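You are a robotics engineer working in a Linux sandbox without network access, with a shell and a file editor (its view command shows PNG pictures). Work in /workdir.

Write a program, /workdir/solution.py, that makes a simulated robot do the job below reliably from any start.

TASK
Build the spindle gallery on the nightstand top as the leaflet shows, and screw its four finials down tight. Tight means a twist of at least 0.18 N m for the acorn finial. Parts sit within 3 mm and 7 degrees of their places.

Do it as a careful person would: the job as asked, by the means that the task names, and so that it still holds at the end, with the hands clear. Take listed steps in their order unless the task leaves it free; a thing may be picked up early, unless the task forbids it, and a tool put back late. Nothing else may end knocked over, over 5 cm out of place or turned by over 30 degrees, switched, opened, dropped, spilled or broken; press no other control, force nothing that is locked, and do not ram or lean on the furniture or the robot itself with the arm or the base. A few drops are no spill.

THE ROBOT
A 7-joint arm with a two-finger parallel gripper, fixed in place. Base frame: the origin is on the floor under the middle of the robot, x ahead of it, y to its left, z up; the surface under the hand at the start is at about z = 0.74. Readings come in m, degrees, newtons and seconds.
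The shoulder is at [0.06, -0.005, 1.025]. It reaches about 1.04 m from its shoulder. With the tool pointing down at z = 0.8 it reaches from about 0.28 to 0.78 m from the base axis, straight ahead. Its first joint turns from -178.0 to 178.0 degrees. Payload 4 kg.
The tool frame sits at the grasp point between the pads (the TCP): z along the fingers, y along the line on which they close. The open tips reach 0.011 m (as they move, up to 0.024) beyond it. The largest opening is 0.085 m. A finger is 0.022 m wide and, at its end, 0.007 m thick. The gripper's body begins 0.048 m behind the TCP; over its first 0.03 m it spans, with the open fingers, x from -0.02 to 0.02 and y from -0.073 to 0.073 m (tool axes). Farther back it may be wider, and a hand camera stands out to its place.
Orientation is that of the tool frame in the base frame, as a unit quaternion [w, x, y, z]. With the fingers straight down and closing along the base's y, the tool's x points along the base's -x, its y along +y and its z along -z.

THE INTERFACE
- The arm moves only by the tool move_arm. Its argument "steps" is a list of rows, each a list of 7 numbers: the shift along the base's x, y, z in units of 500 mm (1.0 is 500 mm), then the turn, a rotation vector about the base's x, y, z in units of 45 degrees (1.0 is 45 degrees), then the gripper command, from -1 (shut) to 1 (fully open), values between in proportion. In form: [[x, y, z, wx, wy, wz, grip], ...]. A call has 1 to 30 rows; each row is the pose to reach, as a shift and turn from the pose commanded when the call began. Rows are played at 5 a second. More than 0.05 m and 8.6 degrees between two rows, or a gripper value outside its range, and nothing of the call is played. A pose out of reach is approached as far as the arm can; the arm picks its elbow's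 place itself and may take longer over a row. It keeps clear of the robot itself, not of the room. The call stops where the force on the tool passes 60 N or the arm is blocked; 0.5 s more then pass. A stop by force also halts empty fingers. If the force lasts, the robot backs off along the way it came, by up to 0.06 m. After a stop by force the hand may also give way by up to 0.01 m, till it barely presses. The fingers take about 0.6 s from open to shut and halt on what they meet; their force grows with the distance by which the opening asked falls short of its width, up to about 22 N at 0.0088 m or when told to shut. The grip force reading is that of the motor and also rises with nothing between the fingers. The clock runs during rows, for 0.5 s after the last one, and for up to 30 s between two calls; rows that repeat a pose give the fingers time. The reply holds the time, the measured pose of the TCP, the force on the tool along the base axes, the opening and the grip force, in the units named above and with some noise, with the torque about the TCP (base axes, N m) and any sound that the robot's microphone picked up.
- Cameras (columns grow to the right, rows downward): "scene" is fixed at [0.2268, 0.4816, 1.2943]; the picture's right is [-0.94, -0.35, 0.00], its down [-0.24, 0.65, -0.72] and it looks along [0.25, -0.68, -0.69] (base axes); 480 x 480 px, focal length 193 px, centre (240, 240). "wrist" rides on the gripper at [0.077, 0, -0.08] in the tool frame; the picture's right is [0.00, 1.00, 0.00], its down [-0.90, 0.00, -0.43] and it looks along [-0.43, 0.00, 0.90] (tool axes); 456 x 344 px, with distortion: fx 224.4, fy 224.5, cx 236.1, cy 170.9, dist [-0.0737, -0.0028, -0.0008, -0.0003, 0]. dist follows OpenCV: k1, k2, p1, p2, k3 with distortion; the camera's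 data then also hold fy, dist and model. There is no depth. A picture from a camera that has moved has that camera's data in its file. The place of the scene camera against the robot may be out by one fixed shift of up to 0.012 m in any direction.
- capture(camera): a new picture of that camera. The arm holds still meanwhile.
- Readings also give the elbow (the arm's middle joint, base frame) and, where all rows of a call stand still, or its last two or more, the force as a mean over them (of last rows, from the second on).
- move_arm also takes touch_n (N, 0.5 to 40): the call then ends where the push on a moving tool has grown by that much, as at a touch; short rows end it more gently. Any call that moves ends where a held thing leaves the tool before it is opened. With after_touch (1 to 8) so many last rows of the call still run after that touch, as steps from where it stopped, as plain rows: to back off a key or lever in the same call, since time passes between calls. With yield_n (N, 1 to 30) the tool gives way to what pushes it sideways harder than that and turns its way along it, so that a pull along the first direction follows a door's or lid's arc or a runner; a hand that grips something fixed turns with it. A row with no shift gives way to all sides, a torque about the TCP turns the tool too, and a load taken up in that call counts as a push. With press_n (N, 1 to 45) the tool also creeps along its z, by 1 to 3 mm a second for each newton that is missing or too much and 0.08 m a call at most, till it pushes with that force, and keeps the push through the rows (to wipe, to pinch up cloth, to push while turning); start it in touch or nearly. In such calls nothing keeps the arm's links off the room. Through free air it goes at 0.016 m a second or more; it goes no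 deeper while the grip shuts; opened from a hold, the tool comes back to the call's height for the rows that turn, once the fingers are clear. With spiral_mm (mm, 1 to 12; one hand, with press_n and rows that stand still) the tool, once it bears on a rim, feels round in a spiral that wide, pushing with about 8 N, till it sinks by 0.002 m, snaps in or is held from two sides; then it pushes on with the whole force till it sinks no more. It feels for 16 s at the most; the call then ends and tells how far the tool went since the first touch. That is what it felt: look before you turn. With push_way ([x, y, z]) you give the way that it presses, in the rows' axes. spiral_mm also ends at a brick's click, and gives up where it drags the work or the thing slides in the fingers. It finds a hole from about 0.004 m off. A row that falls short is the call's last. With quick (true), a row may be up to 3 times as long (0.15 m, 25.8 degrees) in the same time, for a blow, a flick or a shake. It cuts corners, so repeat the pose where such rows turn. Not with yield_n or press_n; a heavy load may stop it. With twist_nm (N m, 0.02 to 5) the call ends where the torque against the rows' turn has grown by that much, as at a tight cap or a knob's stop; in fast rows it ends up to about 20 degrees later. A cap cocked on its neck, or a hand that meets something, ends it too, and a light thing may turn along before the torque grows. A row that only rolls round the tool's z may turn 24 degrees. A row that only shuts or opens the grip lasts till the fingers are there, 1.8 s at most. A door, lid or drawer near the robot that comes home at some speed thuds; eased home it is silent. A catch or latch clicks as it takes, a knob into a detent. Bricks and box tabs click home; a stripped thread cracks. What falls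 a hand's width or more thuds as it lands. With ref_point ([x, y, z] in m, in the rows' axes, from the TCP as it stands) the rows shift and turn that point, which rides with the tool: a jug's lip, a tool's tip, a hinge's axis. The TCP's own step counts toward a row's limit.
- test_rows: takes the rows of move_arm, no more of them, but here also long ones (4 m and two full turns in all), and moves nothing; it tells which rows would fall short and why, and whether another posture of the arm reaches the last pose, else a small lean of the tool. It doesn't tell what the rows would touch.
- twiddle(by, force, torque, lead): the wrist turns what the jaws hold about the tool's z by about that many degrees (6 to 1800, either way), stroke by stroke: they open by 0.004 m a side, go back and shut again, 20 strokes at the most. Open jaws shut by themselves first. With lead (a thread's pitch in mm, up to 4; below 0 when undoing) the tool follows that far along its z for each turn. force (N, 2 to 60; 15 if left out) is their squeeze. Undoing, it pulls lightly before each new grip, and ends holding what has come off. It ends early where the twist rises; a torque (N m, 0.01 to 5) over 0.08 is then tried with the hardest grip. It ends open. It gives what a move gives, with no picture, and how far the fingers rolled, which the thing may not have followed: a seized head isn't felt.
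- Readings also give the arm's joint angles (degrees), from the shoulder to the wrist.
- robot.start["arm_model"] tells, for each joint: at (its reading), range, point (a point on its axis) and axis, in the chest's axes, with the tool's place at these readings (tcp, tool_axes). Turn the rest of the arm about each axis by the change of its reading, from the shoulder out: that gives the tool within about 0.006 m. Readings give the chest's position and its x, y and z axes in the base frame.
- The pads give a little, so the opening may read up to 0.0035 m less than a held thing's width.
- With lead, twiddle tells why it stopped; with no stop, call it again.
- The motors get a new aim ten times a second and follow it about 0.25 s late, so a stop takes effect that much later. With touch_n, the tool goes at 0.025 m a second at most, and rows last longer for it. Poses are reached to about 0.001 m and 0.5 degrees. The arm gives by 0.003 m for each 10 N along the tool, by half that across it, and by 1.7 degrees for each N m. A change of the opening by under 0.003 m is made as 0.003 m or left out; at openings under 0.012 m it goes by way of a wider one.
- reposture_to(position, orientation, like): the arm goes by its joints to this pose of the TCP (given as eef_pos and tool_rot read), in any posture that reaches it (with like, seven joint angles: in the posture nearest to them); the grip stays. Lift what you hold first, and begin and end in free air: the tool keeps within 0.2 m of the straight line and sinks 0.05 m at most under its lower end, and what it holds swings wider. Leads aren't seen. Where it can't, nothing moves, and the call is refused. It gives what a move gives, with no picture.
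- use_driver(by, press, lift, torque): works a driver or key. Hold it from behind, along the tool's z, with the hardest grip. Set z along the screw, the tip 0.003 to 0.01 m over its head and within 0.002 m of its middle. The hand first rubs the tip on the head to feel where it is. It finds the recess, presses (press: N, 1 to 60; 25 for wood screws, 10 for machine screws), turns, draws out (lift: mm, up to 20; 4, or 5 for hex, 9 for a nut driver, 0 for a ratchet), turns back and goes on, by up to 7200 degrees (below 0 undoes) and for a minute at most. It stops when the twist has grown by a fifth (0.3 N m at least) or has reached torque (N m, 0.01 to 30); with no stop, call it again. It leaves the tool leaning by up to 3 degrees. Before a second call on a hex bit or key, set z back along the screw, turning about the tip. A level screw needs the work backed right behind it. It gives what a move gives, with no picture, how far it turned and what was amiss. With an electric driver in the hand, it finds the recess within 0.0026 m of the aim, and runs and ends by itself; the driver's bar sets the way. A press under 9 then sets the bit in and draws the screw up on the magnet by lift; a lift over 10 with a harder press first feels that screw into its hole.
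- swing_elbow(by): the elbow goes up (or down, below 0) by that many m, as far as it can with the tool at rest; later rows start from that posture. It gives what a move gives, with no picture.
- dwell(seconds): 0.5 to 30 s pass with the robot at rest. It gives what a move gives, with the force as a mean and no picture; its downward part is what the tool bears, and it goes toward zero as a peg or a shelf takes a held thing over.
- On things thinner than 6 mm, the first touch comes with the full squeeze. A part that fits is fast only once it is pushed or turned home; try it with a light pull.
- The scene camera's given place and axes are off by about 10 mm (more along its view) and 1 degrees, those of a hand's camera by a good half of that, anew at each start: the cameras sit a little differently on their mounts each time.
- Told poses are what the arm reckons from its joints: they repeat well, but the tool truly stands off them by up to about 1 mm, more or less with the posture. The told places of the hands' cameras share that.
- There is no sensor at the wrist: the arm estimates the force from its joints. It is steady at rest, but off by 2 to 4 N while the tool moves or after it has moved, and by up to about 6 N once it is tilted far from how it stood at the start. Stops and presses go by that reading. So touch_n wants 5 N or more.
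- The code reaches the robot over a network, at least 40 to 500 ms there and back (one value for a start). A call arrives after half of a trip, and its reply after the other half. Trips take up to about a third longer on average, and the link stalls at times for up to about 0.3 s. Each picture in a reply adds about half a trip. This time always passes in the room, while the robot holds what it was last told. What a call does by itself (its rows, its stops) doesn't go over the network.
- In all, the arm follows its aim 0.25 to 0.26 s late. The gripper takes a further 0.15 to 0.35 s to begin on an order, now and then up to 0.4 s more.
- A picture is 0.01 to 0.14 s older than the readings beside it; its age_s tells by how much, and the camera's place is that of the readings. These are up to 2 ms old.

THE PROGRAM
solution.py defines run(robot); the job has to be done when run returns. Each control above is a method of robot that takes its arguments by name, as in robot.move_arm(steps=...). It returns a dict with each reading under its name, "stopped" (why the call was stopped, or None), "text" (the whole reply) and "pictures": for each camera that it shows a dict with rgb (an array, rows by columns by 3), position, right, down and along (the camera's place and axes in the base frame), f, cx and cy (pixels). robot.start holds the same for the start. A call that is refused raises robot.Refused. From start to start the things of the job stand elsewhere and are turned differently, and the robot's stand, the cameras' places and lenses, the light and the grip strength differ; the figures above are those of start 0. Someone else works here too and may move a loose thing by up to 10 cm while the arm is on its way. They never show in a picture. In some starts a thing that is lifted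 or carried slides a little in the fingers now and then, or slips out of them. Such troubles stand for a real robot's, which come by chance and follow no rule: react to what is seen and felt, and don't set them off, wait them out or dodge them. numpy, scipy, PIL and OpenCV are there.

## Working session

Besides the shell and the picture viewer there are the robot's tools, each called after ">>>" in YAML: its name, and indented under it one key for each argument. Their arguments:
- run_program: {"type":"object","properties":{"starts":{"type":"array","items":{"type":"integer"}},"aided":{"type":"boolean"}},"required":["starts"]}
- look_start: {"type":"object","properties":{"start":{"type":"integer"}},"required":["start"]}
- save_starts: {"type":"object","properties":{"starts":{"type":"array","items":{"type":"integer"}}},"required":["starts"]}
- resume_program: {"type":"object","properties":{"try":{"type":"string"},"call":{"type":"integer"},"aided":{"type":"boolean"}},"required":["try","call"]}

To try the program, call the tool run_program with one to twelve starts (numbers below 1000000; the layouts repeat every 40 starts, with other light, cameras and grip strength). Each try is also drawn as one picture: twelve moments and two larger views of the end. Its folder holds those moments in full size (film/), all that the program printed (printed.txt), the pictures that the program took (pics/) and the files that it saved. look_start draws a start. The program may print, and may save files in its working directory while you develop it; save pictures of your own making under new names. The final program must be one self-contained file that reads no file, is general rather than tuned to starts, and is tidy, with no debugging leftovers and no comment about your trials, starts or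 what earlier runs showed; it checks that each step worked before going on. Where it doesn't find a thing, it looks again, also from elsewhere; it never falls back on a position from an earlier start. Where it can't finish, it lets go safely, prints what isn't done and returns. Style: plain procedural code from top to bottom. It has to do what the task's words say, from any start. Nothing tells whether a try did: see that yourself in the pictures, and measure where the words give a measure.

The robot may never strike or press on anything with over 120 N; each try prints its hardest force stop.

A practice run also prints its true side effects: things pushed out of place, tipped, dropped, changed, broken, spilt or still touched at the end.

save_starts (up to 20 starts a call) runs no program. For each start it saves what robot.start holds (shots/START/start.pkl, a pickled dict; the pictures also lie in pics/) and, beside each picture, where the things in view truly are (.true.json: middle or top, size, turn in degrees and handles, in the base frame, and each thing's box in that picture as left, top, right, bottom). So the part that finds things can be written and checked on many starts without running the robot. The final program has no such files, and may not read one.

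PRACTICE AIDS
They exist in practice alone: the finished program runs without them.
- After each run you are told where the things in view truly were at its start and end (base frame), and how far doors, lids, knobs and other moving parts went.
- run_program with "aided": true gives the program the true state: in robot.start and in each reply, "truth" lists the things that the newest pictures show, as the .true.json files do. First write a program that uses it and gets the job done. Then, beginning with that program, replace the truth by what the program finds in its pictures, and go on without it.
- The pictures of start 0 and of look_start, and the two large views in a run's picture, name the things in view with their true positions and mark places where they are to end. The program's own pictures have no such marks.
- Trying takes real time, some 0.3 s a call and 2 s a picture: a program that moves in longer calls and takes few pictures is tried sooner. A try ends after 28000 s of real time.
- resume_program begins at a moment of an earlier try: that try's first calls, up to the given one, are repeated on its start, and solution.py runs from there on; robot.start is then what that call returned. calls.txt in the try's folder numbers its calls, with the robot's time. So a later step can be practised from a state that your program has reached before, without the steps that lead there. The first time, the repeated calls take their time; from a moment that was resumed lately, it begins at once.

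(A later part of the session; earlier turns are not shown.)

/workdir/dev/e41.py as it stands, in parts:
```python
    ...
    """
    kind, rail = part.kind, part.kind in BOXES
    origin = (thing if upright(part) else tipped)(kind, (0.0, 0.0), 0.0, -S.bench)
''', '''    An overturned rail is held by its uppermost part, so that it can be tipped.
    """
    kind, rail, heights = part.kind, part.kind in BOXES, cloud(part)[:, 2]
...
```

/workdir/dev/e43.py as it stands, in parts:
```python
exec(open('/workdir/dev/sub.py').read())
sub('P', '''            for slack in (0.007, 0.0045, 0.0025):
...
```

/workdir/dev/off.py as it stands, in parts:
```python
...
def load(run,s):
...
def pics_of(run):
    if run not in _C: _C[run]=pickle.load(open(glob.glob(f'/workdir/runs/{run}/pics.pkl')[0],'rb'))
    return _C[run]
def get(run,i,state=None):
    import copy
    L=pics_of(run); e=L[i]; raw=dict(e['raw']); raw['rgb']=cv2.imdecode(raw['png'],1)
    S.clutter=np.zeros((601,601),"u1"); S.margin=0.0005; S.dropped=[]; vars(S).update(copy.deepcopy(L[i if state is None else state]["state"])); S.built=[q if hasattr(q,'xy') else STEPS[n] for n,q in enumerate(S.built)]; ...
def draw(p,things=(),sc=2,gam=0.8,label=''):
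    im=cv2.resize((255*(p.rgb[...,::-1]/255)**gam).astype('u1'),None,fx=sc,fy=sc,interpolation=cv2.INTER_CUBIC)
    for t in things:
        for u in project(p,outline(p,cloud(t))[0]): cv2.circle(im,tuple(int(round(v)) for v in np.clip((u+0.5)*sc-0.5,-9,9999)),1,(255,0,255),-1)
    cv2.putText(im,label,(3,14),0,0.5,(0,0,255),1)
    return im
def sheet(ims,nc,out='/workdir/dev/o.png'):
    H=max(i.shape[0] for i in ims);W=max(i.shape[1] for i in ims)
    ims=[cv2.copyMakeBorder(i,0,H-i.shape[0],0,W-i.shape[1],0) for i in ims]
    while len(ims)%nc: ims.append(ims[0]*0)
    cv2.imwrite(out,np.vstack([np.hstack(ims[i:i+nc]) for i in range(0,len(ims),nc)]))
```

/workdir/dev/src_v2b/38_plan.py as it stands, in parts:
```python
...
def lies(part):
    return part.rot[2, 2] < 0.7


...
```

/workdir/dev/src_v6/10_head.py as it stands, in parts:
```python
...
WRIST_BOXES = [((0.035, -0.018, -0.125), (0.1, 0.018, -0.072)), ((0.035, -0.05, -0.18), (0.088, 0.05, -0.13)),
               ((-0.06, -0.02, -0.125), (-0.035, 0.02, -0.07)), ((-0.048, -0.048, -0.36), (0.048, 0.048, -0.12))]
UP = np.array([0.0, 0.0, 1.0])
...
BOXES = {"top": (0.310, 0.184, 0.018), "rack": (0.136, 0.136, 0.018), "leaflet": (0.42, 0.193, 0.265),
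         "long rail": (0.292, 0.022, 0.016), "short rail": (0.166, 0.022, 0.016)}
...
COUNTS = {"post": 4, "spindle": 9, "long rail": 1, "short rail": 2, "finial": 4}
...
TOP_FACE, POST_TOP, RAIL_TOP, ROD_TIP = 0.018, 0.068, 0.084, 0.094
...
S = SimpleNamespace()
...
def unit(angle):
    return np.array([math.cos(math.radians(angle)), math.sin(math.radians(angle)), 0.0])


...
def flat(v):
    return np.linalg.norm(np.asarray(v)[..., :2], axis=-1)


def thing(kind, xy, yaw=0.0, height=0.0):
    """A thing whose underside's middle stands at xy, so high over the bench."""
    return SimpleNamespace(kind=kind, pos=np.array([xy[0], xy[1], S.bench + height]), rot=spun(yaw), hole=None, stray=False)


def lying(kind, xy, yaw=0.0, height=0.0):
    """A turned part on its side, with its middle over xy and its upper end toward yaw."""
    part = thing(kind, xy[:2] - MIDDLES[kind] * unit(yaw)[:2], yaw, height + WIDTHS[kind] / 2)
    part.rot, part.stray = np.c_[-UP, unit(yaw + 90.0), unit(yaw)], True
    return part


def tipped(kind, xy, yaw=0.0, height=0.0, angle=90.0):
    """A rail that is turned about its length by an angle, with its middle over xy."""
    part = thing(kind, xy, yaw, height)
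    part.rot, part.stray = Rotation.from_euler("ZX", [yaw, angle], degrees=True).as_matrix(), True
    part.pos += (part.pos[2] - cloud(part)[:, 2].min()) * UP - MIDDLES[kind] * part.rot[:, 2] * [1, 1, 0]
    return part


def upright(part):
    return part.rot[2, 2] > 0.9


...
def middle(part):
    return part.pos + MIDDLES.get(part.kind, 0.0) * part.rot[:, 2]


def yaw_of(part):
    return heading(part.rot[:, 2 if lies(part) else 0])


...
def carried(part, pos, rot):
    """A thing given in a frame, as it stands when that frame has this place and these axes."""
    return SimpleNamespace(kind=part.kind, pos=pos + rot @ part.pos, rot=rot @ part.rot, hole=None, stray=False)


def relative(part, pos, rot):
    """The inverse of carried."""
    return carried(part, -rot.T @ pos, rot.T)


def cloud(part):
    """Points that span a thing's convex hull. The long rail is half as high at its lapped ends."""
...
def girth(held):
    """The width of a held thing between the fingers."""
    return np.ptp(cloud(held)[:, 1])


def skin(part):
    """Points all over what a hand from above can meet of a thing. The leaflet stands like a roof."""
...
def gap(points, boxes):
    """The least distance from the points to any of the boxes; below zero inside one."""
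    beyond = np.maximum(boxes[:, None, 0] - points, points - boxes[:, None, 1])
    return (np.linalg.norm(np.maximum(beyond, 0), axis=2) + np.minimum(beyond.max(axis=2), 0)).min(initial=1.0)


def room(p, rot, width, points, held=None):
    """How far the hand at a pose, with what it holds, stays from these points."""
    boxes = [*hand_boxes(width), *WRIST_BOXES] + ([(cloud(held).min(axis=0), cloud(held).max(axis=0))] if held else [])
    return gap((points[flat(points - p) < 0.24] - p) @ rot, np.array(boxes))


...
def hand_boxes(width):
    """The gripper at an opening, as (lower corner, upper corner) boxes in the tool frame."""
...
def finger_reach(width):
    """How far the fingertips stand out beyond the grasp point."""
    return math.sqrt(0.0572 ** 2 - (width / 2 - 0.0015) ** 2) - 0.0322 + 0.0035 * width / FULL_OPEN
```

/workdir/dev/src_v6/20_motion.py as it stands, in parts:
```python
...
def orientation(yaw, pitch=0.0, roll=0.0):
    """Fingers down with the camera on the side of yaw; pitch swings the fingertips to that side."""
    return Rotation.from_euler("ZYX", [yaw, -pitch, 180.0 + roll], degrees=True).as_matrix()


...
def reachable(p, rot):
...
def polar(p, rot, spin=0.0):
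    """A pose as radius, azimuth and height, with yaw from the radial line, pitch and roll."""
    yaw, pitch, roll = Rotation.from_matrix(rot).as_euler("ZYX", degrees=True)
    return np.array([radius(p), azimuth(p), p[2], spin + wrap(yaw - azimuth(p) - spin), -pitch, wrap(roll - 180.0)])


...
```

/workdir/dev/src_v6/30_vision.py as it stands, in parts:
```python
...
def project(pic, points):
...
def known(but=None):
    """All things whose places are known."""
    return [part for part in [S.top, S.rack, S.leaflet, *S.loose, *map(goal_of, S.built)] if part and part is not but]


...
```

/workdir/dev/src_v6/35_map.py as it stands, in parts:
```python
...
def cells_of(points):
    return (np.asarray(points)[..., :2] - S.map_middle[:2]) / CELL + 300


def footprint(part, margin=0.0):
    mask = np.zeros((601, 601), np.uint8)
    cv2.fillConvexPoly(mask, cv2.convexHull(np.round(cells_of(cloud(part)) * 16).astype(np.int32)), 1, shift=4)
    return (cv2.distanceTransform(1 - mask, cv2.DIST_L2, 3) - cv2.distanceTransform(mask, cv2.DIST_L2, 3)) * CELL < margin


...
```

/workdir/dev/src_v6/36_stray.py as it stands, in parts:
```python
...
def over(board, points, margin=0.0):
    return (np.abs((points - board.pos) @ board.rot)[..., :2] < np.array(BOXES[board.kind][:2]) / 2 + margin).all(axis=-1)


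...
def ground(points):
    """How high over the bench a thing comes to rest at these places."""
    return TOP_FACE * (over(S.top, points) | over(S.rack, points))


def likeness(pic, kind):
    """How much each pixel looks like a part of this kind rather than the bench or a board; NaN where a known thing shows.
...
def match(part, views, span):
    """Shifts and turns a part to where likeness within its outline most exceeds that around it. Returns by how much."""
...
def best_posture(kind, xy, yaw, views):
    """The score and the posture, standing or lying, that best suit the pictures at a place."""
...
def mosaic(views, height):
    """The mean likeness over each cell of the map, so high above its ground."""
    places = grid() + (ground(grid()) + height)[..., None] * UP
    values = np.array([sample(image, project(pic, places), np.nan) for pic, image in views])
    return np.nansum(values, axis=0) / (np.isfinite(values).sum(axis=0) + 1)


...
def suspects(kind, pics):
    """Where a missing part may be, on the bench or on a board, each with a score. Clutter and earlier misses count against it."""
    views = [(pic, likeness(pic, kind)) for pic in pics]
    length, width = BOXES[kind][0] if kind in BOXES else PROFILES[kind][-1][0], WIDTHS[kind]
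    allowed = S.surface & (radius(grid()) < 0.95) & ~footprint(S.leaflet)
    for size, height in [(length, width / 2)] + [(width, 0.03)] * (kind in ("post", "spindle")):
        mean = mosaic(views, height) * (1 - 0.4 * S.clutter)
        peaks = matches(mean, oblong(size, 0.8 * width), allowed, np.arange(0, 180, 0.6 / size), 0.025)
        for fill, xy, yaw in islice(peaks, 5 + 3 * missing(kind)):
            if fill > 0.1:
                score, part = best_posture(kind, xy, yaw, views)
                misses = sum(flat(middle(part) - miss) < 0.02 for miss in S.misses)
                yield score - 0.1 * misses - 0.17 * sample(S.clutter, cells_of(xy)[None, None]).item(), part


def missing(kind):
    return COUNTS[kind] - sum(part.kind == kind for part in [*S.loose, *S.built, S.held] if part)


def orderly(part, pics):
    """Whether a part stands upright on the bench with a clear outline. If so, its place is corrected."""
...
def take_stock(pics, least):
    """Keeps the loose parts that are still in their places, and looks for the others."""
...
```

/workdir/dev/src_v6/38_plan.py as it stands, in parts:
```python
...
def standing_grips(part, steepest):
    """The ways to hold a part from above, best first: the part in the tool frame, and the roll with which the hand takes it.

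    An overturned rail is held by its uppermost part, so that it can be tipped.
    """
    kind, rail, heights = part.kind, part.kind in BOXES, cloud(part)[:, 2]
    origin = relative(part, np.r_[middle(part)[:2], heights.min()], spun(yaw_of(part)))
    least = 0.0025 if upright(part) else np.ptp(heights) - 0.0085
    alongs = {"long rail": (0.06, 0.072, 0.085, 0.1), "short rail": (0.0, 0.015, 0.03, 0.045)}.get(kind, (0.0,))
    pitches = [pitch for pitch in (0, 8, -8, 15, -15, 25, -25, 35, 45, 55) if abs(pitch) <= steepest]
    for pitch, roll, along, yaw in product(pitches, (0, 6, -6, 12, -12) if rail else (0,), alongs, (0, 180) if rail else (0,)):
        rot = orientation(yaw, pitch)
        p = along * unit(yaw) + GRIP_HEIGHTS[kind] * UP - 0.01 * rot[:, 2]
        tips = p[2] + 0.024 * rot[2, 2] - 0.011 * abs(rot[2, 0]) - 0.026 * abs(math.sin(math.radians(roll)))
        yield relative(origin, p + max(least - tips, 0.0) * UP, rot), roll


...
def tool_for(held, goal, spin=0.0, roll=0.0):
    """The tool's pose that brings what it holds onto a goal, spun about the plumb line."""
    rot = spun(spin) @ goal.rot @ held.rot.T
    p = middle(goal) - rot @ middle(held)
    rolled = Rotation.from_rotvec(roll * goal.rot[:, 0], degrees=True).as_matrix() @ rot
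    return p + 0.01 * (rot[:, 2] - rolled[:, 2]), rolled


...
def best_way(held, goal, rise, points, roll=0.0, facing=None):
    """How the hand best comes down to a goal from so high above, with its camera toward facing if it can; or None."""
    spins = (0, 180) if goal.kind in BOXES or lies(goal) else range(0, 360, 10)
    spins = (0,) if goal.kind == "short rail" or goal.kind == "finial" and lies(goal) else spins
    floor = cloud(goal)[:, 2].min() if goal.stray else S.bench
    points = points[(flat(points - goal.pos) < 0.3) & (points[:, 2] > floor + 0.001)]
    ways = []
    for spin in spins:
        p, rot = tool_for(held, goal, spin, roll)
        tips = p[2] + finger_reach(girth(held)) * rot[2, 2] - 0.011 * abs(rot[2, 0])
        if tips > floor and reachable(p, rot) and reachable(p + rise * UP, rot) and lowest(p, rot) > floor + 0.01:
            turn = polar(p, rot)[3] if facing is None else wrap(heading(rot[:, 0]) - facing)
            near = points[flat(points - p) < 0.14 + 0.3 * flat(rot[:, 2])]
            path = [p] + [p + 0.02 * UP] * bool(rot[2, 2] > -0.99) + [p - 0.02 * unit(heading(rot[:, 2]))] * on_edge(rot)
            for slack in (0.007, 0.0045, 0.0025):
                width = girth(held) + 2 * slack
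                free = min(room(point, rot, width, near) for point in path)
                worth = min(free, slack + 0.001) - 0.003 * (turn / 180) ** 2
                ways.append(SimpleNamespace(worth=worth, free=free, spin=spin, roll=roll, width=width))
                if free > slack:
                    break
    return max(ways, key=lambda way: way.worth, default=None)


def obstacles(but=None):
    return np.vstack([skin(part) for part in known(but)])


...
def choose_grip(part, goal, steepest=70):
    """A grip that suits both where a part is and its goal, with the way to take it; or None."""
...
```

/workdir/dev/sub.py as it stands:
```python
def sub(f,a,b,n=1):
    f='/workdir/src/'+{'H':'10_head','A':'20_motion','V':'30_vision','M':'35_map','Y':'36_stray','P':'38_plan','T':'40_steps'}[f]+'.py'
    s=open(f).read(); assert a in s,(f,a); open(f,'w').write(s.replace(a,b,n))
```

View /workdir/dev/o.png

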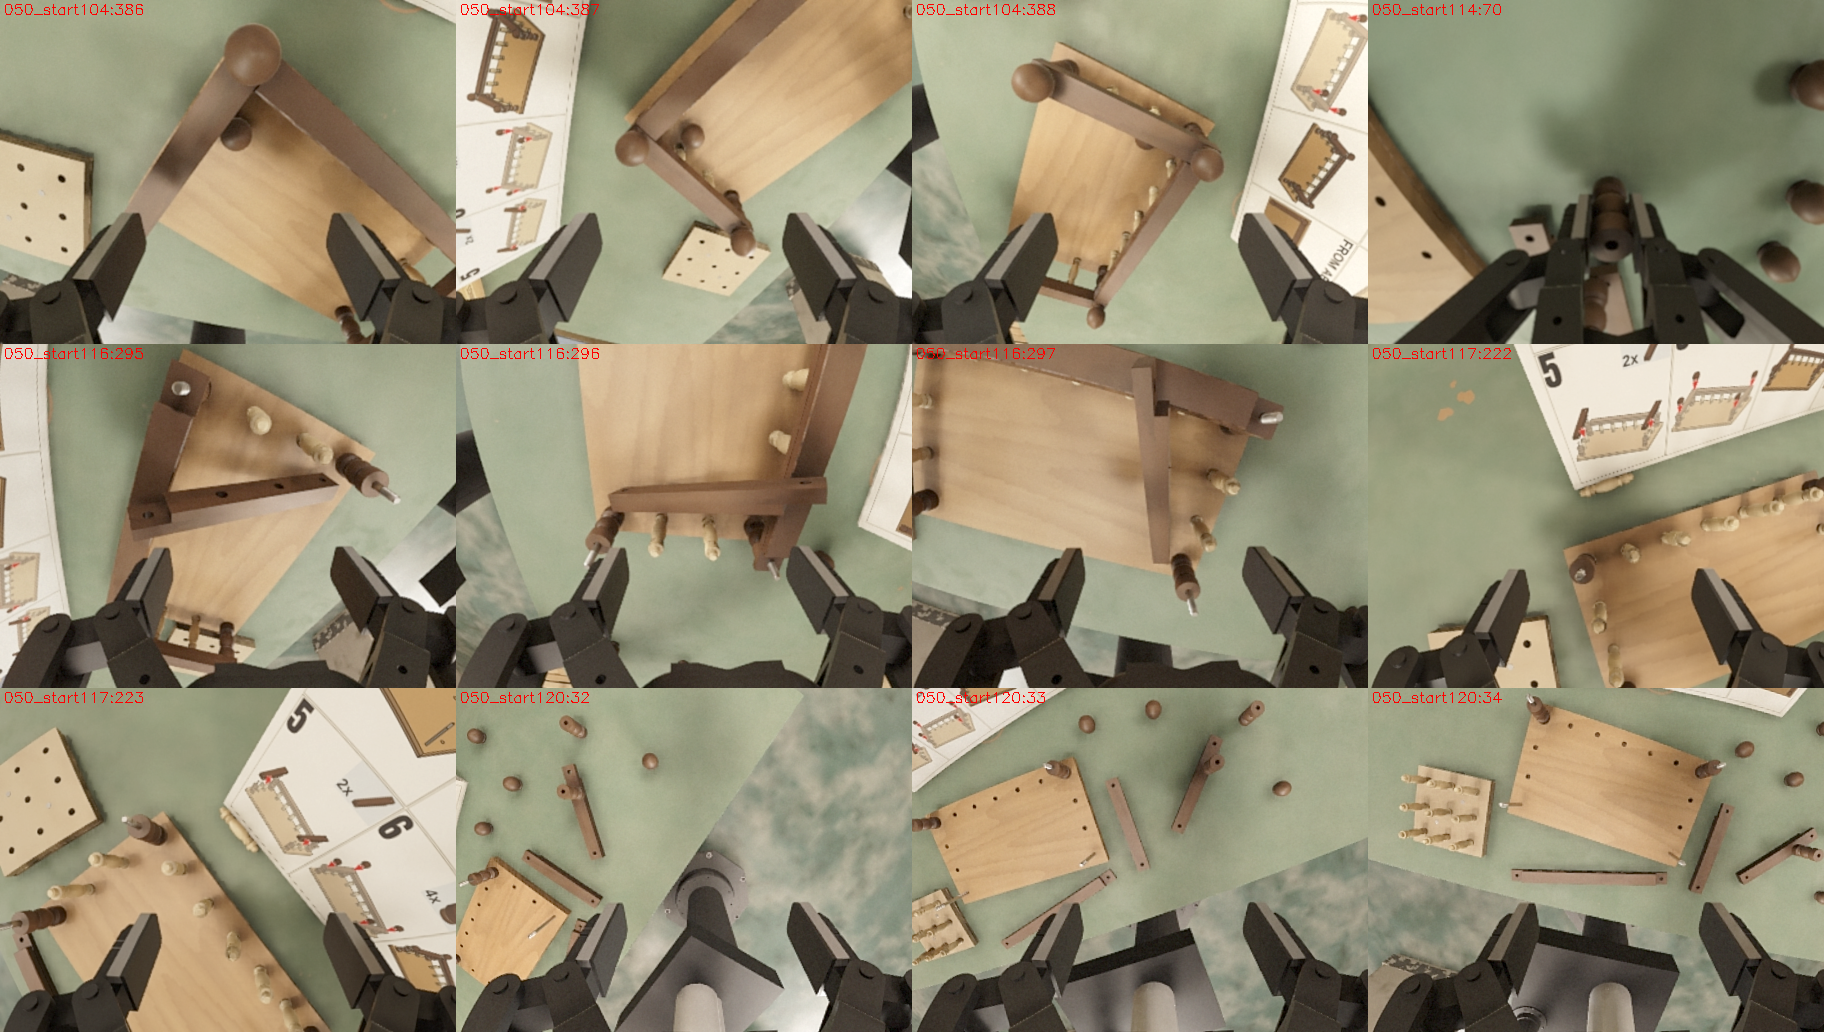

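```bash
cd /workdir && cat dev/r7.py; cat dev/wrap.py | head -90; cat > dev/t56.py <<'E'
exec(open('/workdir/dev/off.py').read())
p=get('050_start104',388); S.surface=pics_of('050_start104')[388].get('surface')
print([(q.kind,middle(q)*1000,yaw_of(q)) for q in S.loose], len(S.built))
part=thing('finial',np.array([0.3866,0.5651]),0,TOP_FACE)
print((part.pos-S.top.pos)@S.top.rot)
for m in (0.0005,-0.004):
    S.margin=m
    g=choose_grip(part,part)
    print(g and (round(g[1].free,4), np.round(polar(*tool_for(g[0],part,g[1].spin)),2)))
p=get('050_start117',223)
print([(q.kind,middle(q)*1000,yaw_of(q)) for q in S.loose if q.stray], len(S.built), S.leaflet.pos, yaw_of(S.leaflet),[t for t in p.truth if 'leaf' in t['name']])
part=lying('spindle',np.array([0.2989,0.6798]),144.7)
print((middle(part)-S.top.pos)@S.top.rot,(middle(part)-S.leaflet.pos)@S.leaflet.rot)
for m in (0.0005,-0.004,-0.02):
    S.margin=m
    g=choose_grip(part,part)
    print(g and (round(g[1].free,4), np.round(polar(*tool_for(g[0],part,g[1].spin)),2)))
ims=[]
for i in (222,223):
    p=get('050_start117',i); im=draw(p,[part],2)
    for u in project(p,skin(S.leaflet)[::7]): cv2.circle(im,tuple(int(v*2) for v in np.clip(u,-9,999)),1,(255,0,0),-1)
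    ims.append(im)
sheet(ims,2)
E
python3 dev/t56.py
```

```text
resume_state('034_start27', 447)
def after_resume():
    S.dropped = ['spindle']; S.shaken = True; S.misses = []
    S.taken = None


import pickle, time, traceback
np.set_printoptions(precision=2, suppress=True, linewidth=220)
_LINES, _PICS, _N, _JOINTS = [], [], [0], []
def _fmt(a):
    if isinstance(a, (float, np.floating)): return '%.3g' % a if abs(a) < 100 else '%.1f' % a
    if isinstance(a, (list, tuple)): return '(' + ' '.join(_fmt(b) for b in a) + ')'
    return str(a).split('; the commanded')[0].replace('the force on the tool changed by as much as was asked','TOUCH')
def log(*a):
    _LINES.append('[c%d p%d] ' % (_N[0], len(_PICS) - 1) + ' '.join(_fmt(b) for b in a))
class _Robot:
    def __init__(self, robot): self.r = robot; self.start = robot.start; self.Refused = robot.Refused
    def __getattr__(self, name):
        def call(**k):
            r = getattr(self.r, name)(**k); _N[0] += 1
            if name == 'capture':
                raw = dict(r['pictures'][k['camera']]); ok, raw['png'] = cv2.imencode('.png', raw.pop('rgb'))
                import copy
                _PICS.append(dict(raw=raw, truth=r.get('truth'), opening=S.reply['opening'], call=_N[0], state=copy.deepcopy({n: v for n, v in vars(S).items() if n not in ('robot', 'reply', 'surface', 'clutter')}), surface=getattr(S, 'surface', None), clutter=S.clutter))
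            elif r.get('stopped') and 'touch_n' not in k and name != 'twiddle': log('STOP', r['stopped'])
            if 'joint angles' in r: _JOINTS.append((_N[0], name, r['joint angles'], r.get('elbow'), r['eef_pos']))
            extra = [l for l in r.get('text', '').split('\n') if 'sound' in l or 'hear' in l or 'thud' in l or 'crack' in l or 'click' in l]
            if extra: log('SOUND', extra)
            return r
        return call
def resume_state(run, index):
    global find_top, survey
    first = survey
    def find_top():
        global survey
        e = pickle.load(open('/workdir/runs/%s/pics.pkl' % run, 'rb'))[index]
        keep = {n: getattr(S, n) for n in ('pos', 'rot', 'aim', 'aim_rot')}
        vars(S).update(e['state']); vars(S).update(keep); S.surface = e['surface']; S.clutter = e.get('clutter', S.clutter); S.bias = np.zeros(3)
        S.built = [q if hasattr(q, 'xy') else STEPS[n] for n, q in enumerate(S.built)]
        if 'after_resume' in globals(): after_resume()
        look()
        def survey():
            global survey
            survey = first
_run = run
def run(robot):
    t0 = time.process_time()
    try:
        _run(_Robot(robot))
    except Exception:
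        log(traceback.format_exc()); print(traceback.format_exc()[-600:])
    log('END', S.reply['clock'], 'cpu', time.process_time() - t0)
    open('log.txt', 'w').write('\n'.join(_LINES) + '\n')
    open('joints.txt', 'w').write('\n'.join(_fmt(j) for j in _JOINTS))
    pickle.dump(_PICS, open('pics.pkl', 'wb'))
    print(len(S.built), 'built;', sum('TROUBLE' in l for l in _LINES), 'troubles;', _LINES[-1])
[] 19
[-0.11  0.03  0.02]
None
None
[] 12 [0.5  0.67 0.74] -35.487378185767255 []
[-0.09  0.15  0.01] [-0.17 -0.1   0.01]
None
None
(np.float64(-0.0048), array([  0.71,  70.84,   0.76, -16.14,  30.  ,   0.  ]))
```

View /workdir/dev/o.png

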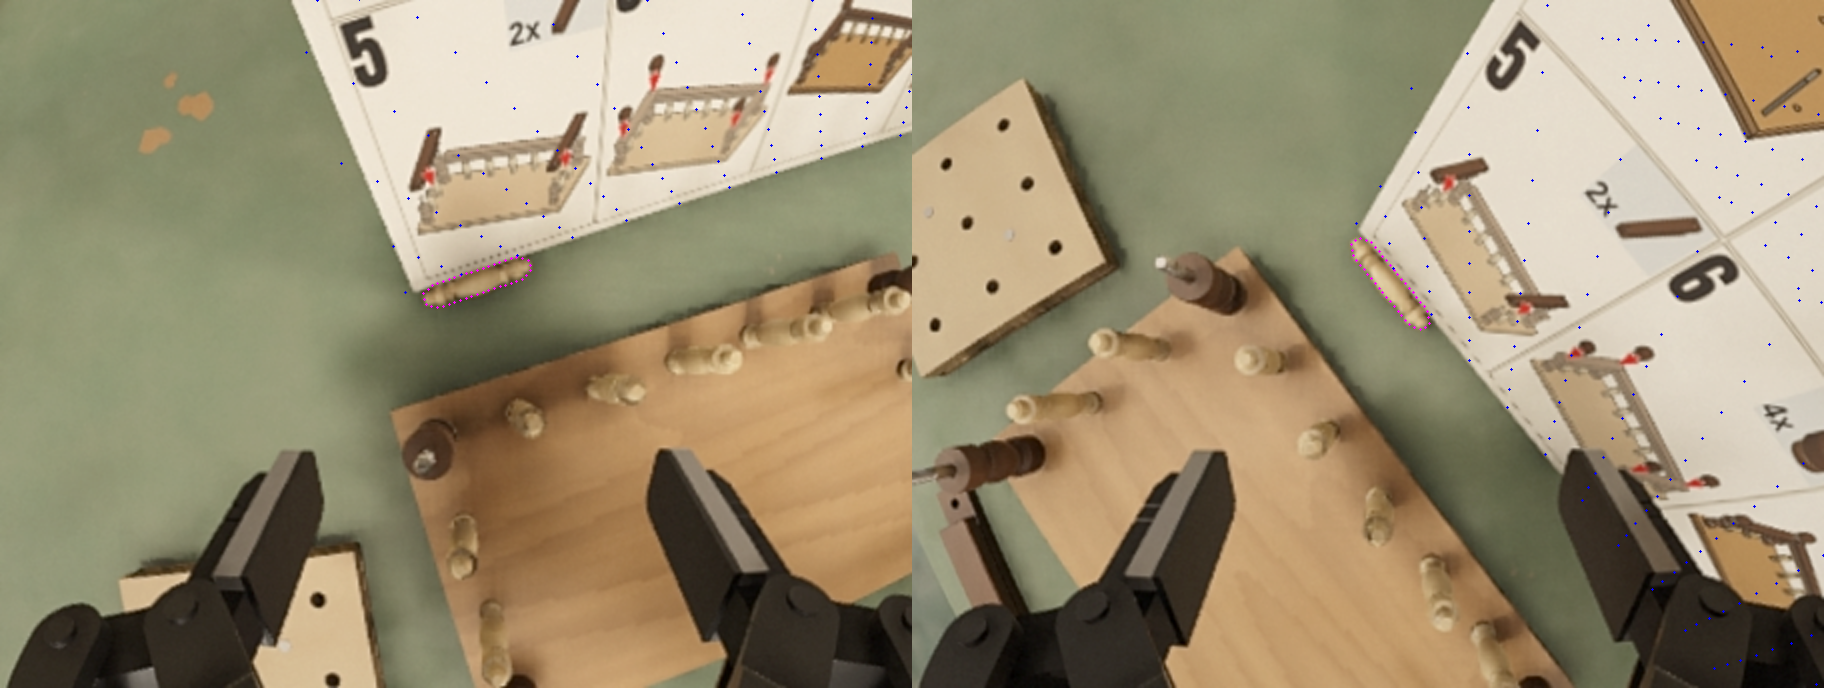

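```bash
cd /workdir && cat > dev/t57.py <<'E'
exec(open('/workdir/dev/off.py').read())
def dense(part,yaws,pitches,alongs,sides,ups,rolls=(0,)):
    pts=obstacles(part); pts=pts[(flat(pts-part.pos)<0.3)&(pts[:,2]>cloud(part)[:,2].min()+0.001)]
    out=[]
    for yaw,pitch,along,side,up,roll in product(yaws,pitches,alongs,sides,ups,rolls):
        rot=orientation(yaw_of(part)+yaw,pitch,roll)
        tip=np.r_[middle(part)[:2],cloud(part)[:,2].min()]+along*unit(yaw_of(part))+side*unit(yaw_of(part)+90)
        g=girth(relative(part,tip,rot))
        p=tip+(up+0.011*abs(rot[2,0]))*UP-finger_reach(g)*rot[:,2]
        if reachable(p,rot) and reachable(p+0.04*UP,rot):
            boxes=np.array([*hand_boxes(g+0.005),*WRIST_BOXES]); loc=(pts[flat(pts-p)<0.24]-p)@rot
            gs=[gap(loc,boxes[i:i+1]) for i in range(len(boxes))]
            out.append((round(min(gs)*1000,1),int(np.argmin(gs)),yaw,pitch,along,side,up,roll,round(room(p+0.02*UP,rot,g+0.005,pts)*1000,1)))
    out.sort(reverse=True); print(len(out))
    for o in out[:8]: print(*o)
p=get('050_start117',223)
part=lying('spindle',np.array([0.2989,0.6798]),144.7)
dense(part,(90,-90,80,100,-80,-100),range(-45,50,5),(0,),(-0.01,-0.007,0,0.007,0.01),(0.001,0.003))
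p=get('050_start104',388)
part=thing('finial',np.array([0.3866,0.5651]),0,TOP_FACE)
dense(part,range(0,360,10),range(-30,65,10),(0,),(0,),(0.001,0.005,0.009))
p=get('048_start113',357); S.loose=[q for q in S.loose if not q.stray]
part=lying('finial',np.array([0.6617,0.5372]),-150)
dense(part,range(0,360,10),range(-50,65,10),(0,),(0,),(0.001,0.005))
E
python3 dev/t57.py
```

```text
276
6.6 0 80 -10 0 0.01 0.001 0 10.4
6.3 0 80 -10 0 0.01 0.003 0 10.5
5.4 11 80 -15 0 0.01 0.003 0 11.1
5.3 11 80 -15 0 0.01 0.001 0 10.8
4.1 0 80 -15 0 0.007 0.001 0 7.8
3.7 0 80 -10 0 0.007 0.001 0 7.5
3.6 0 80 -15 0 0.007 0.003 0 8.3
3.4 0 80 -10 0 0.007 0.003 0 7.5
613
-2.3 7 80 30 0 0 0.009 0 0.3
-2.3 3 260 -30 0 0 0.009 0 0.3
-5.0 7 270 -30 0 0 0.009 0 -0.5
-5.0 3 90 30 0 0 0.009 0 -0.5
-5.4 7 270 -30 0 0 0.001 0 -4.4
-5.4 3 90 30 0 0 0.001 0 -4.4
-5.8 7 80 20 0 0 0.009 0 -1.8
-5.8 3 260 -20 0 0 0.009 0 -1.8
123
30.2 4 250 60 0 0 0.001 0 25.8
29.6 4 250 60 0 0 0.005 0 24.8
28.9 5 250 50 0 0 0.001 0 25.4
28.9 1 70 -50 0 0 0.001 0 25.4
27.9 5 250 50 0 0 0.005 0 25.1
27.9 1 70 -50 0 0 0.005 0 25.1
26.4 5 240 60 0 0 0.001 0 24.4
26.0 1 70 -40 0 0 0.001 0 23.6
```

```bash
cd /workdir && python3 - <<'E'
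import pickle,glob
f=glob.glob('shots/*/start.pkl')[0]
s=pickle.load(open(f,'rb')); print(s['arm_model']['range'])
E
grep -n "def ground" -A4 src/36_stray.py; grep -n "def best_posture" -A10 src/36_stray.py; grep -n "def take_stock" -A14 src/36_stray.py;  grep -n "def put_down" -A26 src/40_steps.py; cat dev/sub.py; python3 - <<'E'
import glob,re
m=0
for f in glob.glob('/workdir/runs/0[45][07-9]_*/joints.txt'):
    for l in open(f):
        j=re.search(r'\(([-\d. e+]+)\)',l[1:])
        if j:
            v=[float(x) for x in j.group(1).split()]
            if len(v)==7 and abs(v[6])>m: m=abs(v[6]); b=(f,l)
print(m,b)
E
```

```text
[[-175.0, 175.0], [-126.0, 126.0], [-175.0, 175.0], [2.0, 145.0], [-175.0, 175.0], [-117.0, 117.0], [-175.0, 175.0]]
15:def ground(points):
16-    """How high over the bench a thing comes to rest at these places."""
17-    return TOP_FACE * (over(S.top, points) | over(S.rack, points))
18-
19-
70:def best_posture(kind, xy, yaw, views):
71-    """The score and the posture, standing or lying, that best suit the pictures at a place."""
72-    height = ground(np.r_[xy[:2], 0.0])
73-    turns = {"spindle": (0,), "post": (0, 60, 120), "finial": range(0, 360, 45)}.get(kind, ())
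74-    views = sorted(views, key=lambda view: flat(project(view[0], np.r_[xy[:2], S.bench]) - (228, 120)))[:8]
75-    parts = [thing(kind, xy, yaw, height)] + [lying(kind, xy, yaw + turn, height) for turn in turns]
76-    parts += [tipped(kind, xy, yaw, height)] * (kind in BOXES and kind in S.dropped)
77-    return max(((match(part, views, 0.008) - 0.03 * (not upright(part)), part) for part in parts), key=lambda pair: pair[0])
78-
79-
80-def mosaic(views, height):
123:def take_stock(pics, least):
124-    """Keeps the loose parts that are still in their places, and looks for the others."""
125-    S.loose = [part for part in S.loose if part.hole or not part.stray and orderly(part, pics)]
126-    for kinds in (["long rail"], ["short rail"], ["post", "finial"], ["spindle"]):
127-        found = [pair for kind in kinds if missing(kind) for pair in suspects(kind, pics)]
128-        for score, part in sorted(found, key=lambda pair: -pair[0]):
129-            core = footprint(part, -0.005)
130-            if score > least and missing(part.kind) and not any((core & footprint(other)).any() for other in S.loose):
131-                S.loose.append(part)
132-                part.stray = score < 0.5 or part.kind in S.dropped or not orderly(part, pics)
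133-                log("found", part.kind, middle(part) * 1000, score, "lying" * bool(lies(part)), "stray" * bool(part.stray))
250:def put_down(place):
251-    """Sets the held part down on the bench or in the rack."""
252-    way = best_way(S.held, place, 0.012, obstacles())
253-    if way is None:
254-        raise Trouble(f"a place for a {place.kind} is out of reach")
255-    p, rot = tool_for(S.held, place, way.spin)
256-    travel(*hover(p, rot, 0.015, 0.035))
257-    if place.hole:
258-        sight(S.rack, [look()])
259-        place = racked(place.hole)
260-        feel_in("spindle", tool_for(S.held, place, way.spin)[0] - 0.002 * UP, rot)
261-    else:
262-        sink(p[2] + 0.008, 0.004, touch_n=7)
263-        sink(p[2] - 0.008, touch_n=5)
264-    log("put down", place.kind, place.hole, (S.pos - p) * 1000, polar(p, rot), way.free, S.reply["stopped"])
265-    let_go(way.width)
266-    S.loose.append(place)
267-    if place.hole:
268-        straighten(place)
269-    else:
270-        move(place, (0.0, 0.0), way.spin)
271-
272-
273-def set_down():
274-    """Sets the held part down at a clear place on the bench."""
275-    near = thing(S.held.kind, S.top.pos)
276-    postures = (thing, lying if near.kind in PROFILES else tipped)
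def sub(f,a,b,n=1):
    f='/workdir/src/'+{'H':'10_head','A':'20_motion','V':'30_vision','M':'35_map','Y':'36_stray','P':'38_plan','T':'40_steps'}[f]+'.py'
    s=open(f).read(); assert a in s,(f,a); open(f,'w').write(s.replace(a,b,n))
175.9 ('/workdir/runs/047_start50/joints.txt', '(635 twiddle (49.6 36.9 68.8 122.3 -44.4 51.5 -175.9) (0.234 0.19 1.36) (0.41 0.0113 0.852))\n')
```

```bash
cd /workdir && python3 - <<'E'
exec(open('/workdir/dev/sub.py').read())
sub('H','''def upright(part):
    return part.rot[2, 2] > 0.9
''','''def leaning(rail, rise):
    """A rail as it would rest with one end on the ground, and the end toward its x so much higher than the other."""
    angle = math.asin(rail.rot[2, 0]) - math.asin(rise / BOXES[rail.kind][0])
    rot = Rotation.from_rotvec(angle * unit(yaw_of(rail) + 90.0)).as_matrix()
    part = carried(rail, middle(rail) - rot @ middle(rail), rot)
    foot = min(cloud(part), key=lambda point: point[2])
    part.pos, part.stray = part.pos + (S.bench + ground(foot) - foot[2]) * UP, True
    return part


def upright(part):
    return part.rot[2, 2] > 0.75
''')
sub('Y','''    """How high over the bench a thing comes to rest at these places."""
    return TOP_FACE * (over(S.top, points) | over(S.rack, points))
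''','''    """How high over the bench a thing comes to rest at these places, where a board or a rail may bear it."""
    bases = [part for part in known() if part.kind in BOXES and part is not S.leaflet and not part.stray]
    return np.max([(cloud(base)[:, 2].max() - S.bench) * over(base, points) for base in bases], axis=0)
''')
sub('Y','''    """The score and the posture, standing or lying, that best suit the pictures at a place."""''','''    """The score and the posture, standing, lying or leaning, that best suit the pictures at a place."""''')
sub('Y','''    parts += [tipped(kind, xy, yaw, height)] * (kind in BOXES and kind in S.dropped)
    return max(((match(part, views, 0.008) - 0.03 * (not upright(part)), part) for part in parts), key=lambda pair: pair[0])
''','''    if kind in BOXES and kind in S.dropped:
        parts.append(tipped(kind, xy, yaw, height))
        if over(S.top, parts[0].pos, 0.08):
            parts += [leaning(part, 0.016 * rise) for part in parts for rise in range(-6, 7) if rise]
    return max(((match(part, views, 0.008) - 0.03 * part.stray, part) for part in parts), key=lambda pair: pair[0])
''')
sub('Y','''    for size, height in [(length, width / 2)] + [(width, 0.03)] * (kind in ("post", "spindle")):
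''','''    shapes = [(length, width / 2)] + [(width, 0.03)] * (kind in ("post", "spindle"))
    for size, height in shapes + [(length, 0.045)] * (kind in BOXES and kind in S.dropped):
''')
sub('Y','''            core = footprint(part, -0.005)
            if score > least and missing(part.kind) and not any((core & footprint(other)).any() for other in S.loose):
''','''            core = footprint(part, -0.005)
            level = (other for other in S.loose if cloud(other)[:, 2].max() > cloud(part)[:, 2].min() + 0.002)
            if score > least and missing(part.kind) and not any((core & footprint(other)).any() for other in level):
''')
sub('P','''    kind, rail, heights = part.kind, part.kind in BOXES, cloud(part)[:, 2]
''','''    kind, rail = part.kind, part.kind in BOXES
    part = leaning(part, 0.0) if rail else part
    heights = cloud(part)[:, 2]
''')
sub('P','''    spins = (0,) if goal.kind == "short rail" or goal.kind == "finial" and lies(goal) else spins
''','''    if goal.kind == "short rail" or goal.kind == "long rail" and goal.stray or goal.kind == "finial" and lies(goal):
        spins = (0,)
''')
E
grep -n "def standing_grips" -A42 src/38_plan.py; cat > dev/t58.py <<'E'
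exec(open('/workdir/dev/off.py').read())
import re
def stock(run,last,n=10,least=0.45):
    P=[get(run,i,last) for i in range(last-n+1,last+1)]
    e=pics_of(run)[last]; S.surface=e['surface']; S.clutter=e['clutter']
    t=time.time(); take_stock(P,least)
    print(run,last,[(q.kind,middle(q)*1000,round(yaw_of(q)),q.rot[2]) for q in S.loose if q.stray],{k:missing(k) for k in COUNTS if missing(k)},round(time.time()-t,1))
def log(*a): print('   ',*a)
if __name__=='__main__':
    stock('050_start114',36); stock('050_start114',52,16,0.33)
    stock('050_start120',35); stock('050_start120',51,16,0.33)
    stock('050_start116',255); stock('050_start116',271,16,0.33)
    P=[get('050_start116',i,297) for i in (295,296,297)]
    s,q=best_posture('short rail',np.array([0.575,0.148]),17.6,[(p,likeness(p,'short rail')) for p in P]); print(s,middle(q)*1000,yaw_of(q),q.rot[2])
    sheet([draw(p,[q],1.4) for p in P],3)
    g=choose_grip(q,q); print(g and (round(g[1].free,4), np.round(polar(*tool_for(g[0],q,g[1].spin,g[1].roll)),2)))
E
grep -n "survey" runs/050_start11[46]/log.txt runs/050_start120/log.txt | awk -F: '{print $1,$3}' | cut -c1-60 | awk '{printf "%s %s %s; ", substr($1,15,3),$2,$3}' | cut -c1-1500; python3 dev/t58.py
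```

```text
8:def standing_grips(part, steepest):
9-    """The ways to hold a part from above, best first: the part in the tool frame, and the roll with which the hand takes it.
10-
11-    An overturned rail is held by its uppermost part, so that it can be tipped.
12-    """
13-    kind, rail = part.kind, part.kind in BOXES
14-    part = leaning(part, 0.0) if rail else part
15-    heights = cloud(part)[:, 2]
16-    origin = relative(part, np.r_[middle(part)[:2], heights.min()], spun(yaw_of(part)))
17-    least = 0.0025 if upright(part) else np.ptp(heights) - 0.0085
18-    alongs = {"long rail": (0.06, 0.072, 0.085, 0.1), "short rail": (0.0, 0.015, 0.03, 0.045)}.get(kind, (0.0,))
19-    pitches = [pitch for pitch in (0, 8, -8, 15, -15, 25, -25, 35, 45, 55) if abs(pitch) <= steepest]
20-    for pitch, roll, along, yaw in product(pitches, (0, 6, -6, 12, -12) if rail else (0,), alongs, (0, 180) if rail else (0,)):
21-        rot = orientation(yaw, pitch)
22-        p = along * unit(yaw) + GRIP_HEIGHTS[kind] * UP - 0.01 * rot[:, 2]
23-        tips = p[2] + 0.024 * rot[2, 2] - 0.011 * abs(rot[2, 0]) - 0.026 * abs(math.sin(math.radians(roll)))
24-        yield relative(origin, p + max(least - tips, 0.0) * UP, rot), roll
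25-
26-
27-def lying_grips(kind):
28-    """The ways to hold a lying part: by its sides, where a leaning hand can also stand it up, or else by its ends."""
29-    origin = lying(kind, np.zeros(2), 0.0, -S.bench)
30-    spacing, count = {"finial": (0.0, 0), "post": (0.01, 2), "spindle": (0.007, 4)}[kind]
31-    alongs = sorted(spacing * np.arange(count, -count - 1, -1), key=abs)
32-    by_sides = product((0, -40, 55, -30, 20, -20, 35, -10), alongs, (0, 180))
33-    by_ends = product((0, 15, -15, 30, -30), (0, 0.007, -0.007), (90, -90))
34-    if kind == "finial":
35-        by_ends = product((0, 15, 30, -20), (0,), (25, -25, 155, -155, 90, -90))
36-    choices = [(yaw, pitch, along * unit(0)) for pitch, along, yaw in by_sides]
37-    choices += [(yaw, pitch, side * unit(90)) for pitch, side, yaw in by_ends]
38-    for yaw, pitch, tip in choices:
39-        rot = orientation(yaw, pitch)
40-        reach = finger_reach(girth(relative(origin, tip, rot)))
41-        yield relative(origin, tip + (0.001 + 0.011 * abs(rot[2, 0])) * UP - reach * rot[:, 2], rot), 0
42-
43-
44-def tool_for(held, goal, spin=0.0, roll=0.0):
45-    """The tool's pose that brings what it holds onto a goal, spun about the plumb line."""
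46-    rot = spun(spin) @ goal.rot @ held.rot.T
47-    p = middle(goal) - rot @ middle(held)
48-    rolled = Rotation.from_rotvec(roll * goal.rot[:, 0], degrees=True).as_matrix() @ rot
49-    return p + 0.01 * (rot[:, 2] - rolled[:, 2]), rolled
50-
114 [c40 p18]; 114 [c128 p36]; 114 [c162 p52]; 114 [c196 p68]; 114 [c244 p81]; 114 [c278 p97]; 114 [c312 p113]; 114 [c332 p123]; 114 [c366 p139]; 114 [c400 p155]; 114 [c420 p165]; 114 [c454 p181]; 114 [c488 p197]; 114 [c508 p207]; 114 [c542 p223]; 114 [c576 p239]; 114 [c596 p249]; 114 [c630 p265]; 114 [c664 p281]; 114 [c684 p291]; 114 [c718 p307]; 114 [c752 p323]; 114 [c772 p333]; 114 [c806 p349]; 114 [c840 p365]; 114 [c860 p375]; 114 [c894 p391]; 114 [c928 p407]; 114 [c948 p417]; 114 [c982 p433]; 114 [c1016 p449]; 116 [c38 p17]; 116 [c109 p33]; 116 [c200 p52]; 116 [c230 p64]; 116 [c451 p98]; 116 [c530 p113]; 116 [c564 p129]; 116 [c646 p144]; 116 [c680 p160]; 116 [c915 p193]; 116 [c949 p209]; 116 [c1160 p231]; 116 [c1364 p255]; 116 [c1397 p271]; 116 [c1430 p287]; 116 [c1542 p307]; 116 [c1575 p323]; 116 [c1608 p339]; 116 [c1628 p349]; 116 [c1661 p365]; 116 [c1694 p381]; 116 [c1714 p391]; 116 [c1747 p407]; 116 [c1780 p423]; 116 [c1800 p433]; 116 [c1833 p449]; 116 [c1866 p465]; 116 [c1886 p475]; 116 [c1919 p491]; 116 [c1952 p507]; 116 [c1972 p517]; 116 [c2005 p533]; 116 [c2038 p549]; 116 [c2058 p559]; 116 [c2091 p575]; 116 [c2124 p591]; 116 [c2144 p601]; 116 [c2177 p617]; 116 [c2210 p633]; 116 [c2230 p643]; 116 [c2263 p659]; 116 [c2296 p675]; 120 [c38 p17]; 120 [c127 p35]; 120 [c161 p51]; 120 [c195 p67]; 120 [c243 p80]; 120 [c277 p96]; 120 [c311 p112]; 120 [c331 p122]; 120 [c365 p138]; 120 [c401 p154]; 120 [c421 p164]; 120 [c455 p180]; 120 [c489 p196]; 120 [c509 p206]; 120 [c543
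050_start114 36 [] {'post': 1} 3.6
    found post [507.41 359.36 781.02] 0.5858131714798198  stray
050_start114 52 [('post', array([507.41, 359.36, 781.02]), 56, array([0., 0., 1.]))] {} 5.2
    found post [ 477.06 -251.75  781.03] 0.6492943633051222  stray
050_start120 35 [('post', array([ 477.06, -251.75,  781.03]), 0, array([0., 0., 1.]))] {} 3.6
050_start120 51 [] {'post': 1} 5.2
050_start116 255 [] {'short rail': 1} 11.3
    found short rail [573.54 147.19 807.68] 0.5022275105687586  stray
050_start116 271 [('short rail', array([573.54, 147.19, 807.68]), 21, array([0.48, 0.88, 0.  ]))] {} 20.1
0.5262110520595934 [572.6  148.8  807.68] 20.89618549541706 [0.48 0.88 0.  ]
(np.float64(0.0232), array([ 0.52, 16.07,  0.83,  4.83, 20.81,  0.  ]))
```

```bash
cd /workdir && python3 - <<'E'
exec(open('/workdir/dev/sub.py').read())
sub('Y','part is not S.leaflet and not part.stray]','part is not S.leaflet and part.rot[2, 2] > 0.999]')
E
cat > dev/t59.py <<'E'
__name__='x'
exec(open('/workdir/dev/t58.py').read())
for run,last,n,xy in (('050_start114',36,10,(507,361)),('050_start120',51,16,(475,-253)),('050_start120',67,16,(475,-253)),('050_start114',68,16,(507,361))):
    P=[get(run,i,last) for i in range(last-n+1,last+1)]
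    e=pics_of(run)[last]; S.surface=e['surface']; S.clutter=e['clutter']
    S.loose=[q for q in S.loose if q.hole or not q.stray and orderly(q,P)]
    print(run,last,[(round(s,2),np.round(middle(q)*1000)) for s,q in suspects('post',P)])
    V=[(p,likeness(p,'post')) for p in P]
    s,q=best_posture('post',np.array(xy)/1000,0,V); print('  direct',s,middle(q)*1000, ground(np.r_[np.array(xy)/1000,0]))
    m=mosaic(V,0.03); c=cells_of(np.array(xy)/1000).astype(int); print(np.round(m[c[1]-6:c[1]+7:2,c[0]-6:c[0]+7:2],1))
E
python3 dev/t59.py
```

```text
050_start114 36 [(np.float64(0.12), array([671., 650., 751.])), (np.float64(0.31), array([510., 363., 765.])), (np.float64(0.09), array([709., 663., 751.])), (np.float64(0.11), array([665., 641., 765.])), (np.float64(0.04), array([293., 932., 765.])), (np.float64(-0.04), array([946., 361., 751.])), (np.float64(0.08), array([275., 677., 783.])), (np.float64(0.12), array([336., 883., 751.])), (np.float64(0.33), array([511., 361., 765.])), (np.float64(0.09), array([294., 898., 751.])), (np.float64(0.13), array([675., 648., 751.])), (np.float64(0.11), array([-287.,  875.,  765.])), (np.float64(0.1), array([282., 899., 751.])), (np.float64(0.24), array([518., 359., 765.])), (np.float64(0.05), array([918., 358., 765.])), (np.float64(-0.04), array([946., 361., 751.]))]
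  direct 0.32141100764491465 [511.   361.8  765.02] 0.0
[[0.  0.  0.  0.3 0.1 0.5 0.2]
 [0.  0.1 0.  0.  0.7 0.6 0.5]
 [0.  0.2 0.5 0.  0.  0.8 0.6]
 [0.  0.2 0.5 0.  0.5 0.7 0.7]
 [0.  0.2 0.7 0.7 0.5 0.7 0.7]
 [0.  0.2 0.7 0.7 0.5 0.7 0.5]
 [0.  0.  0.3 0.5 0.5 0.4 0.2]]
050_start120 51 [(np.float64(0.07), array([ 838., -453.,  751.])), (np.float64(0.11), array([ 737., -137.,  751.])), (np.float64(0.06), array([ 830., -464.,  751.])), (np.float64(0.06), array([ 859., -443.,  751.])), (np.float64(0.02), array([ 955., -321.,  751.])), (np.float64(0.14), array([848., 216., 751.])), (np.float64(0.06), array([ 880., -469.,  751.])), (np.float64(0.09), array([ 839., -129.,  751.])), (np.float64(0.4), array([ 478., -252.,  765.])), (np.float64(-0.13), array([ 937., -284.,  765.])), (np.float64(0.07), array([ 829., -466.,  751.])), (np.float64(-0.03), array([ 854., -460.,  751.])), (np.float64(0.08), array([ 947., -317.,  751.])), (np.float64(-0.13), array([ 949., -348.,  751.])), (np.float64(0.0), array([ 932., -376.,  765.])), (np.float64(0.09), array([ 840., -130.,  751.]))]
  direct 0.6701169861156023 [ 477.   -252.2   781.03] 0.016000000000000014
[[0.  0.2 0.3 0.4 0.5 0.3 0. ]
 [0.1 0.4 0.7 0.6 0.5 0.5 0. ]
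 [0.2 0.4 0.7 0.8 0.7 0.7 0. ]
 [0.2 0.3 0.7 0.8 0.7 0.5 0. ]
 [0.2 0.2 0.7 0.8 0.7 0.  0. ]
 [0.2 0.2 0.7 0.7 0.5 0.5 0.5]
 [0.  0.  0.4 0.5 0.5 0.7 0.3]]
050_start120 67 [(np.float64(0.15), array([888., 232., 751.])), (np.float64(0.19), array([900., 234., 751.])), (np.float64(0.12), array([ 839., -451.,  751.])), (np.float64(0.14), array([940.,  93., 765.])), (np.float64(0.18), array([910.,  16., 765.])), (np.float64(0.1), array([ 830., -462.,  751.])), (np.float64(0.15), array([ 956., -141.,  751.])), (np.float64(0.13), array([ 744., -140.,  751.])), (np.float64(0.67), array([ 476., -252.,  781.])), (np.float64(0.1), array([862., 219., 765.])), (np.float64(0.12), array([854., 277., 751.])), (np.float64(0.14), array([415., 788., 751.])), (np.float64(0.05), array([ 930., -244.,  765.])), (np.float64(0.08), array([803., 585., 751.])), (np.float64(0.06), array([487., 769., 765.])), (np.float64(0.02), array([ 932., -328.,  765.]))]
  direct 0.6687777033396791 [ 476.2  -252.2   781.03] 0.016000000000000014
[[0.  0.  0.2 0.5 0.5 0.4 0.3]
 [0.  0.1 0.4 0.6 0.7 0.5 0.2]
 [0.  0.2 0.7 0.7 0.5 0.7 0.2]
 [0.  0.3 0.7 0.5 0.7 0.8 0.6]
 [0.  0.1 0.7 0.7 0.8 0.7 0.7]
 [0.  0.  0.5 0.7 0.7 0.7 0.8]
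 [0.  0.1 0.3 0.1 0.4 0.5 0.8]]
050_start114 68 [(np.float64(0.25), array([317., 889., 751.])), (np.float64(0.15), array([703., 673., 751.])), (np.float64(0.36), array([510., 363., 765.])), (np.float64(-0.01), array([701., 672., 751.])), (np.float64(0.13), array([674., 647., 765.])), (np.float64(0.04), array([299., 912., 751.])), (np.float64(0.05), array([317., 890., 751.])), (np.float64(0.07), array([124., 704., 769.])), (np.float64(0.59), array([508., 360., 781.])), (np.float64(0.19), array([307., 904., 765.])), (np.float64(0.12), array([677., 650., 765.])), (np.float64(0.12), array([274., 914., 751.])), (np.float64(0.25), array([317., 889., 751.])), (np.float64(0.14), array([673., 646., 765.])), (np.float64(0.07), array([121., 705., 769.])), (np.float64(-0.1), array([470., 648., 765.]))]
  direct 0.3768296859052431 [510.2  361.   765.02] 0.0
[[0.  0.  0.3 0.  0.3 0.1 0.2]
 [0.  0.2 0.7 0.2 0.4 0.6 0.4]
 [0.  0.2 0.7 0.7 0.7 0.7 0.4]
 [0.  0.2 0.7 0.7 0.7 0.7 0.4]
 [0.  0.5 0.5 0.7 0.5 0.8 0.7]
 [0.  0.1 0.  0.5 0.7 0.7 0.6]
 [0.  0.  0.  0.  0.4 0.4 0.4]]
```

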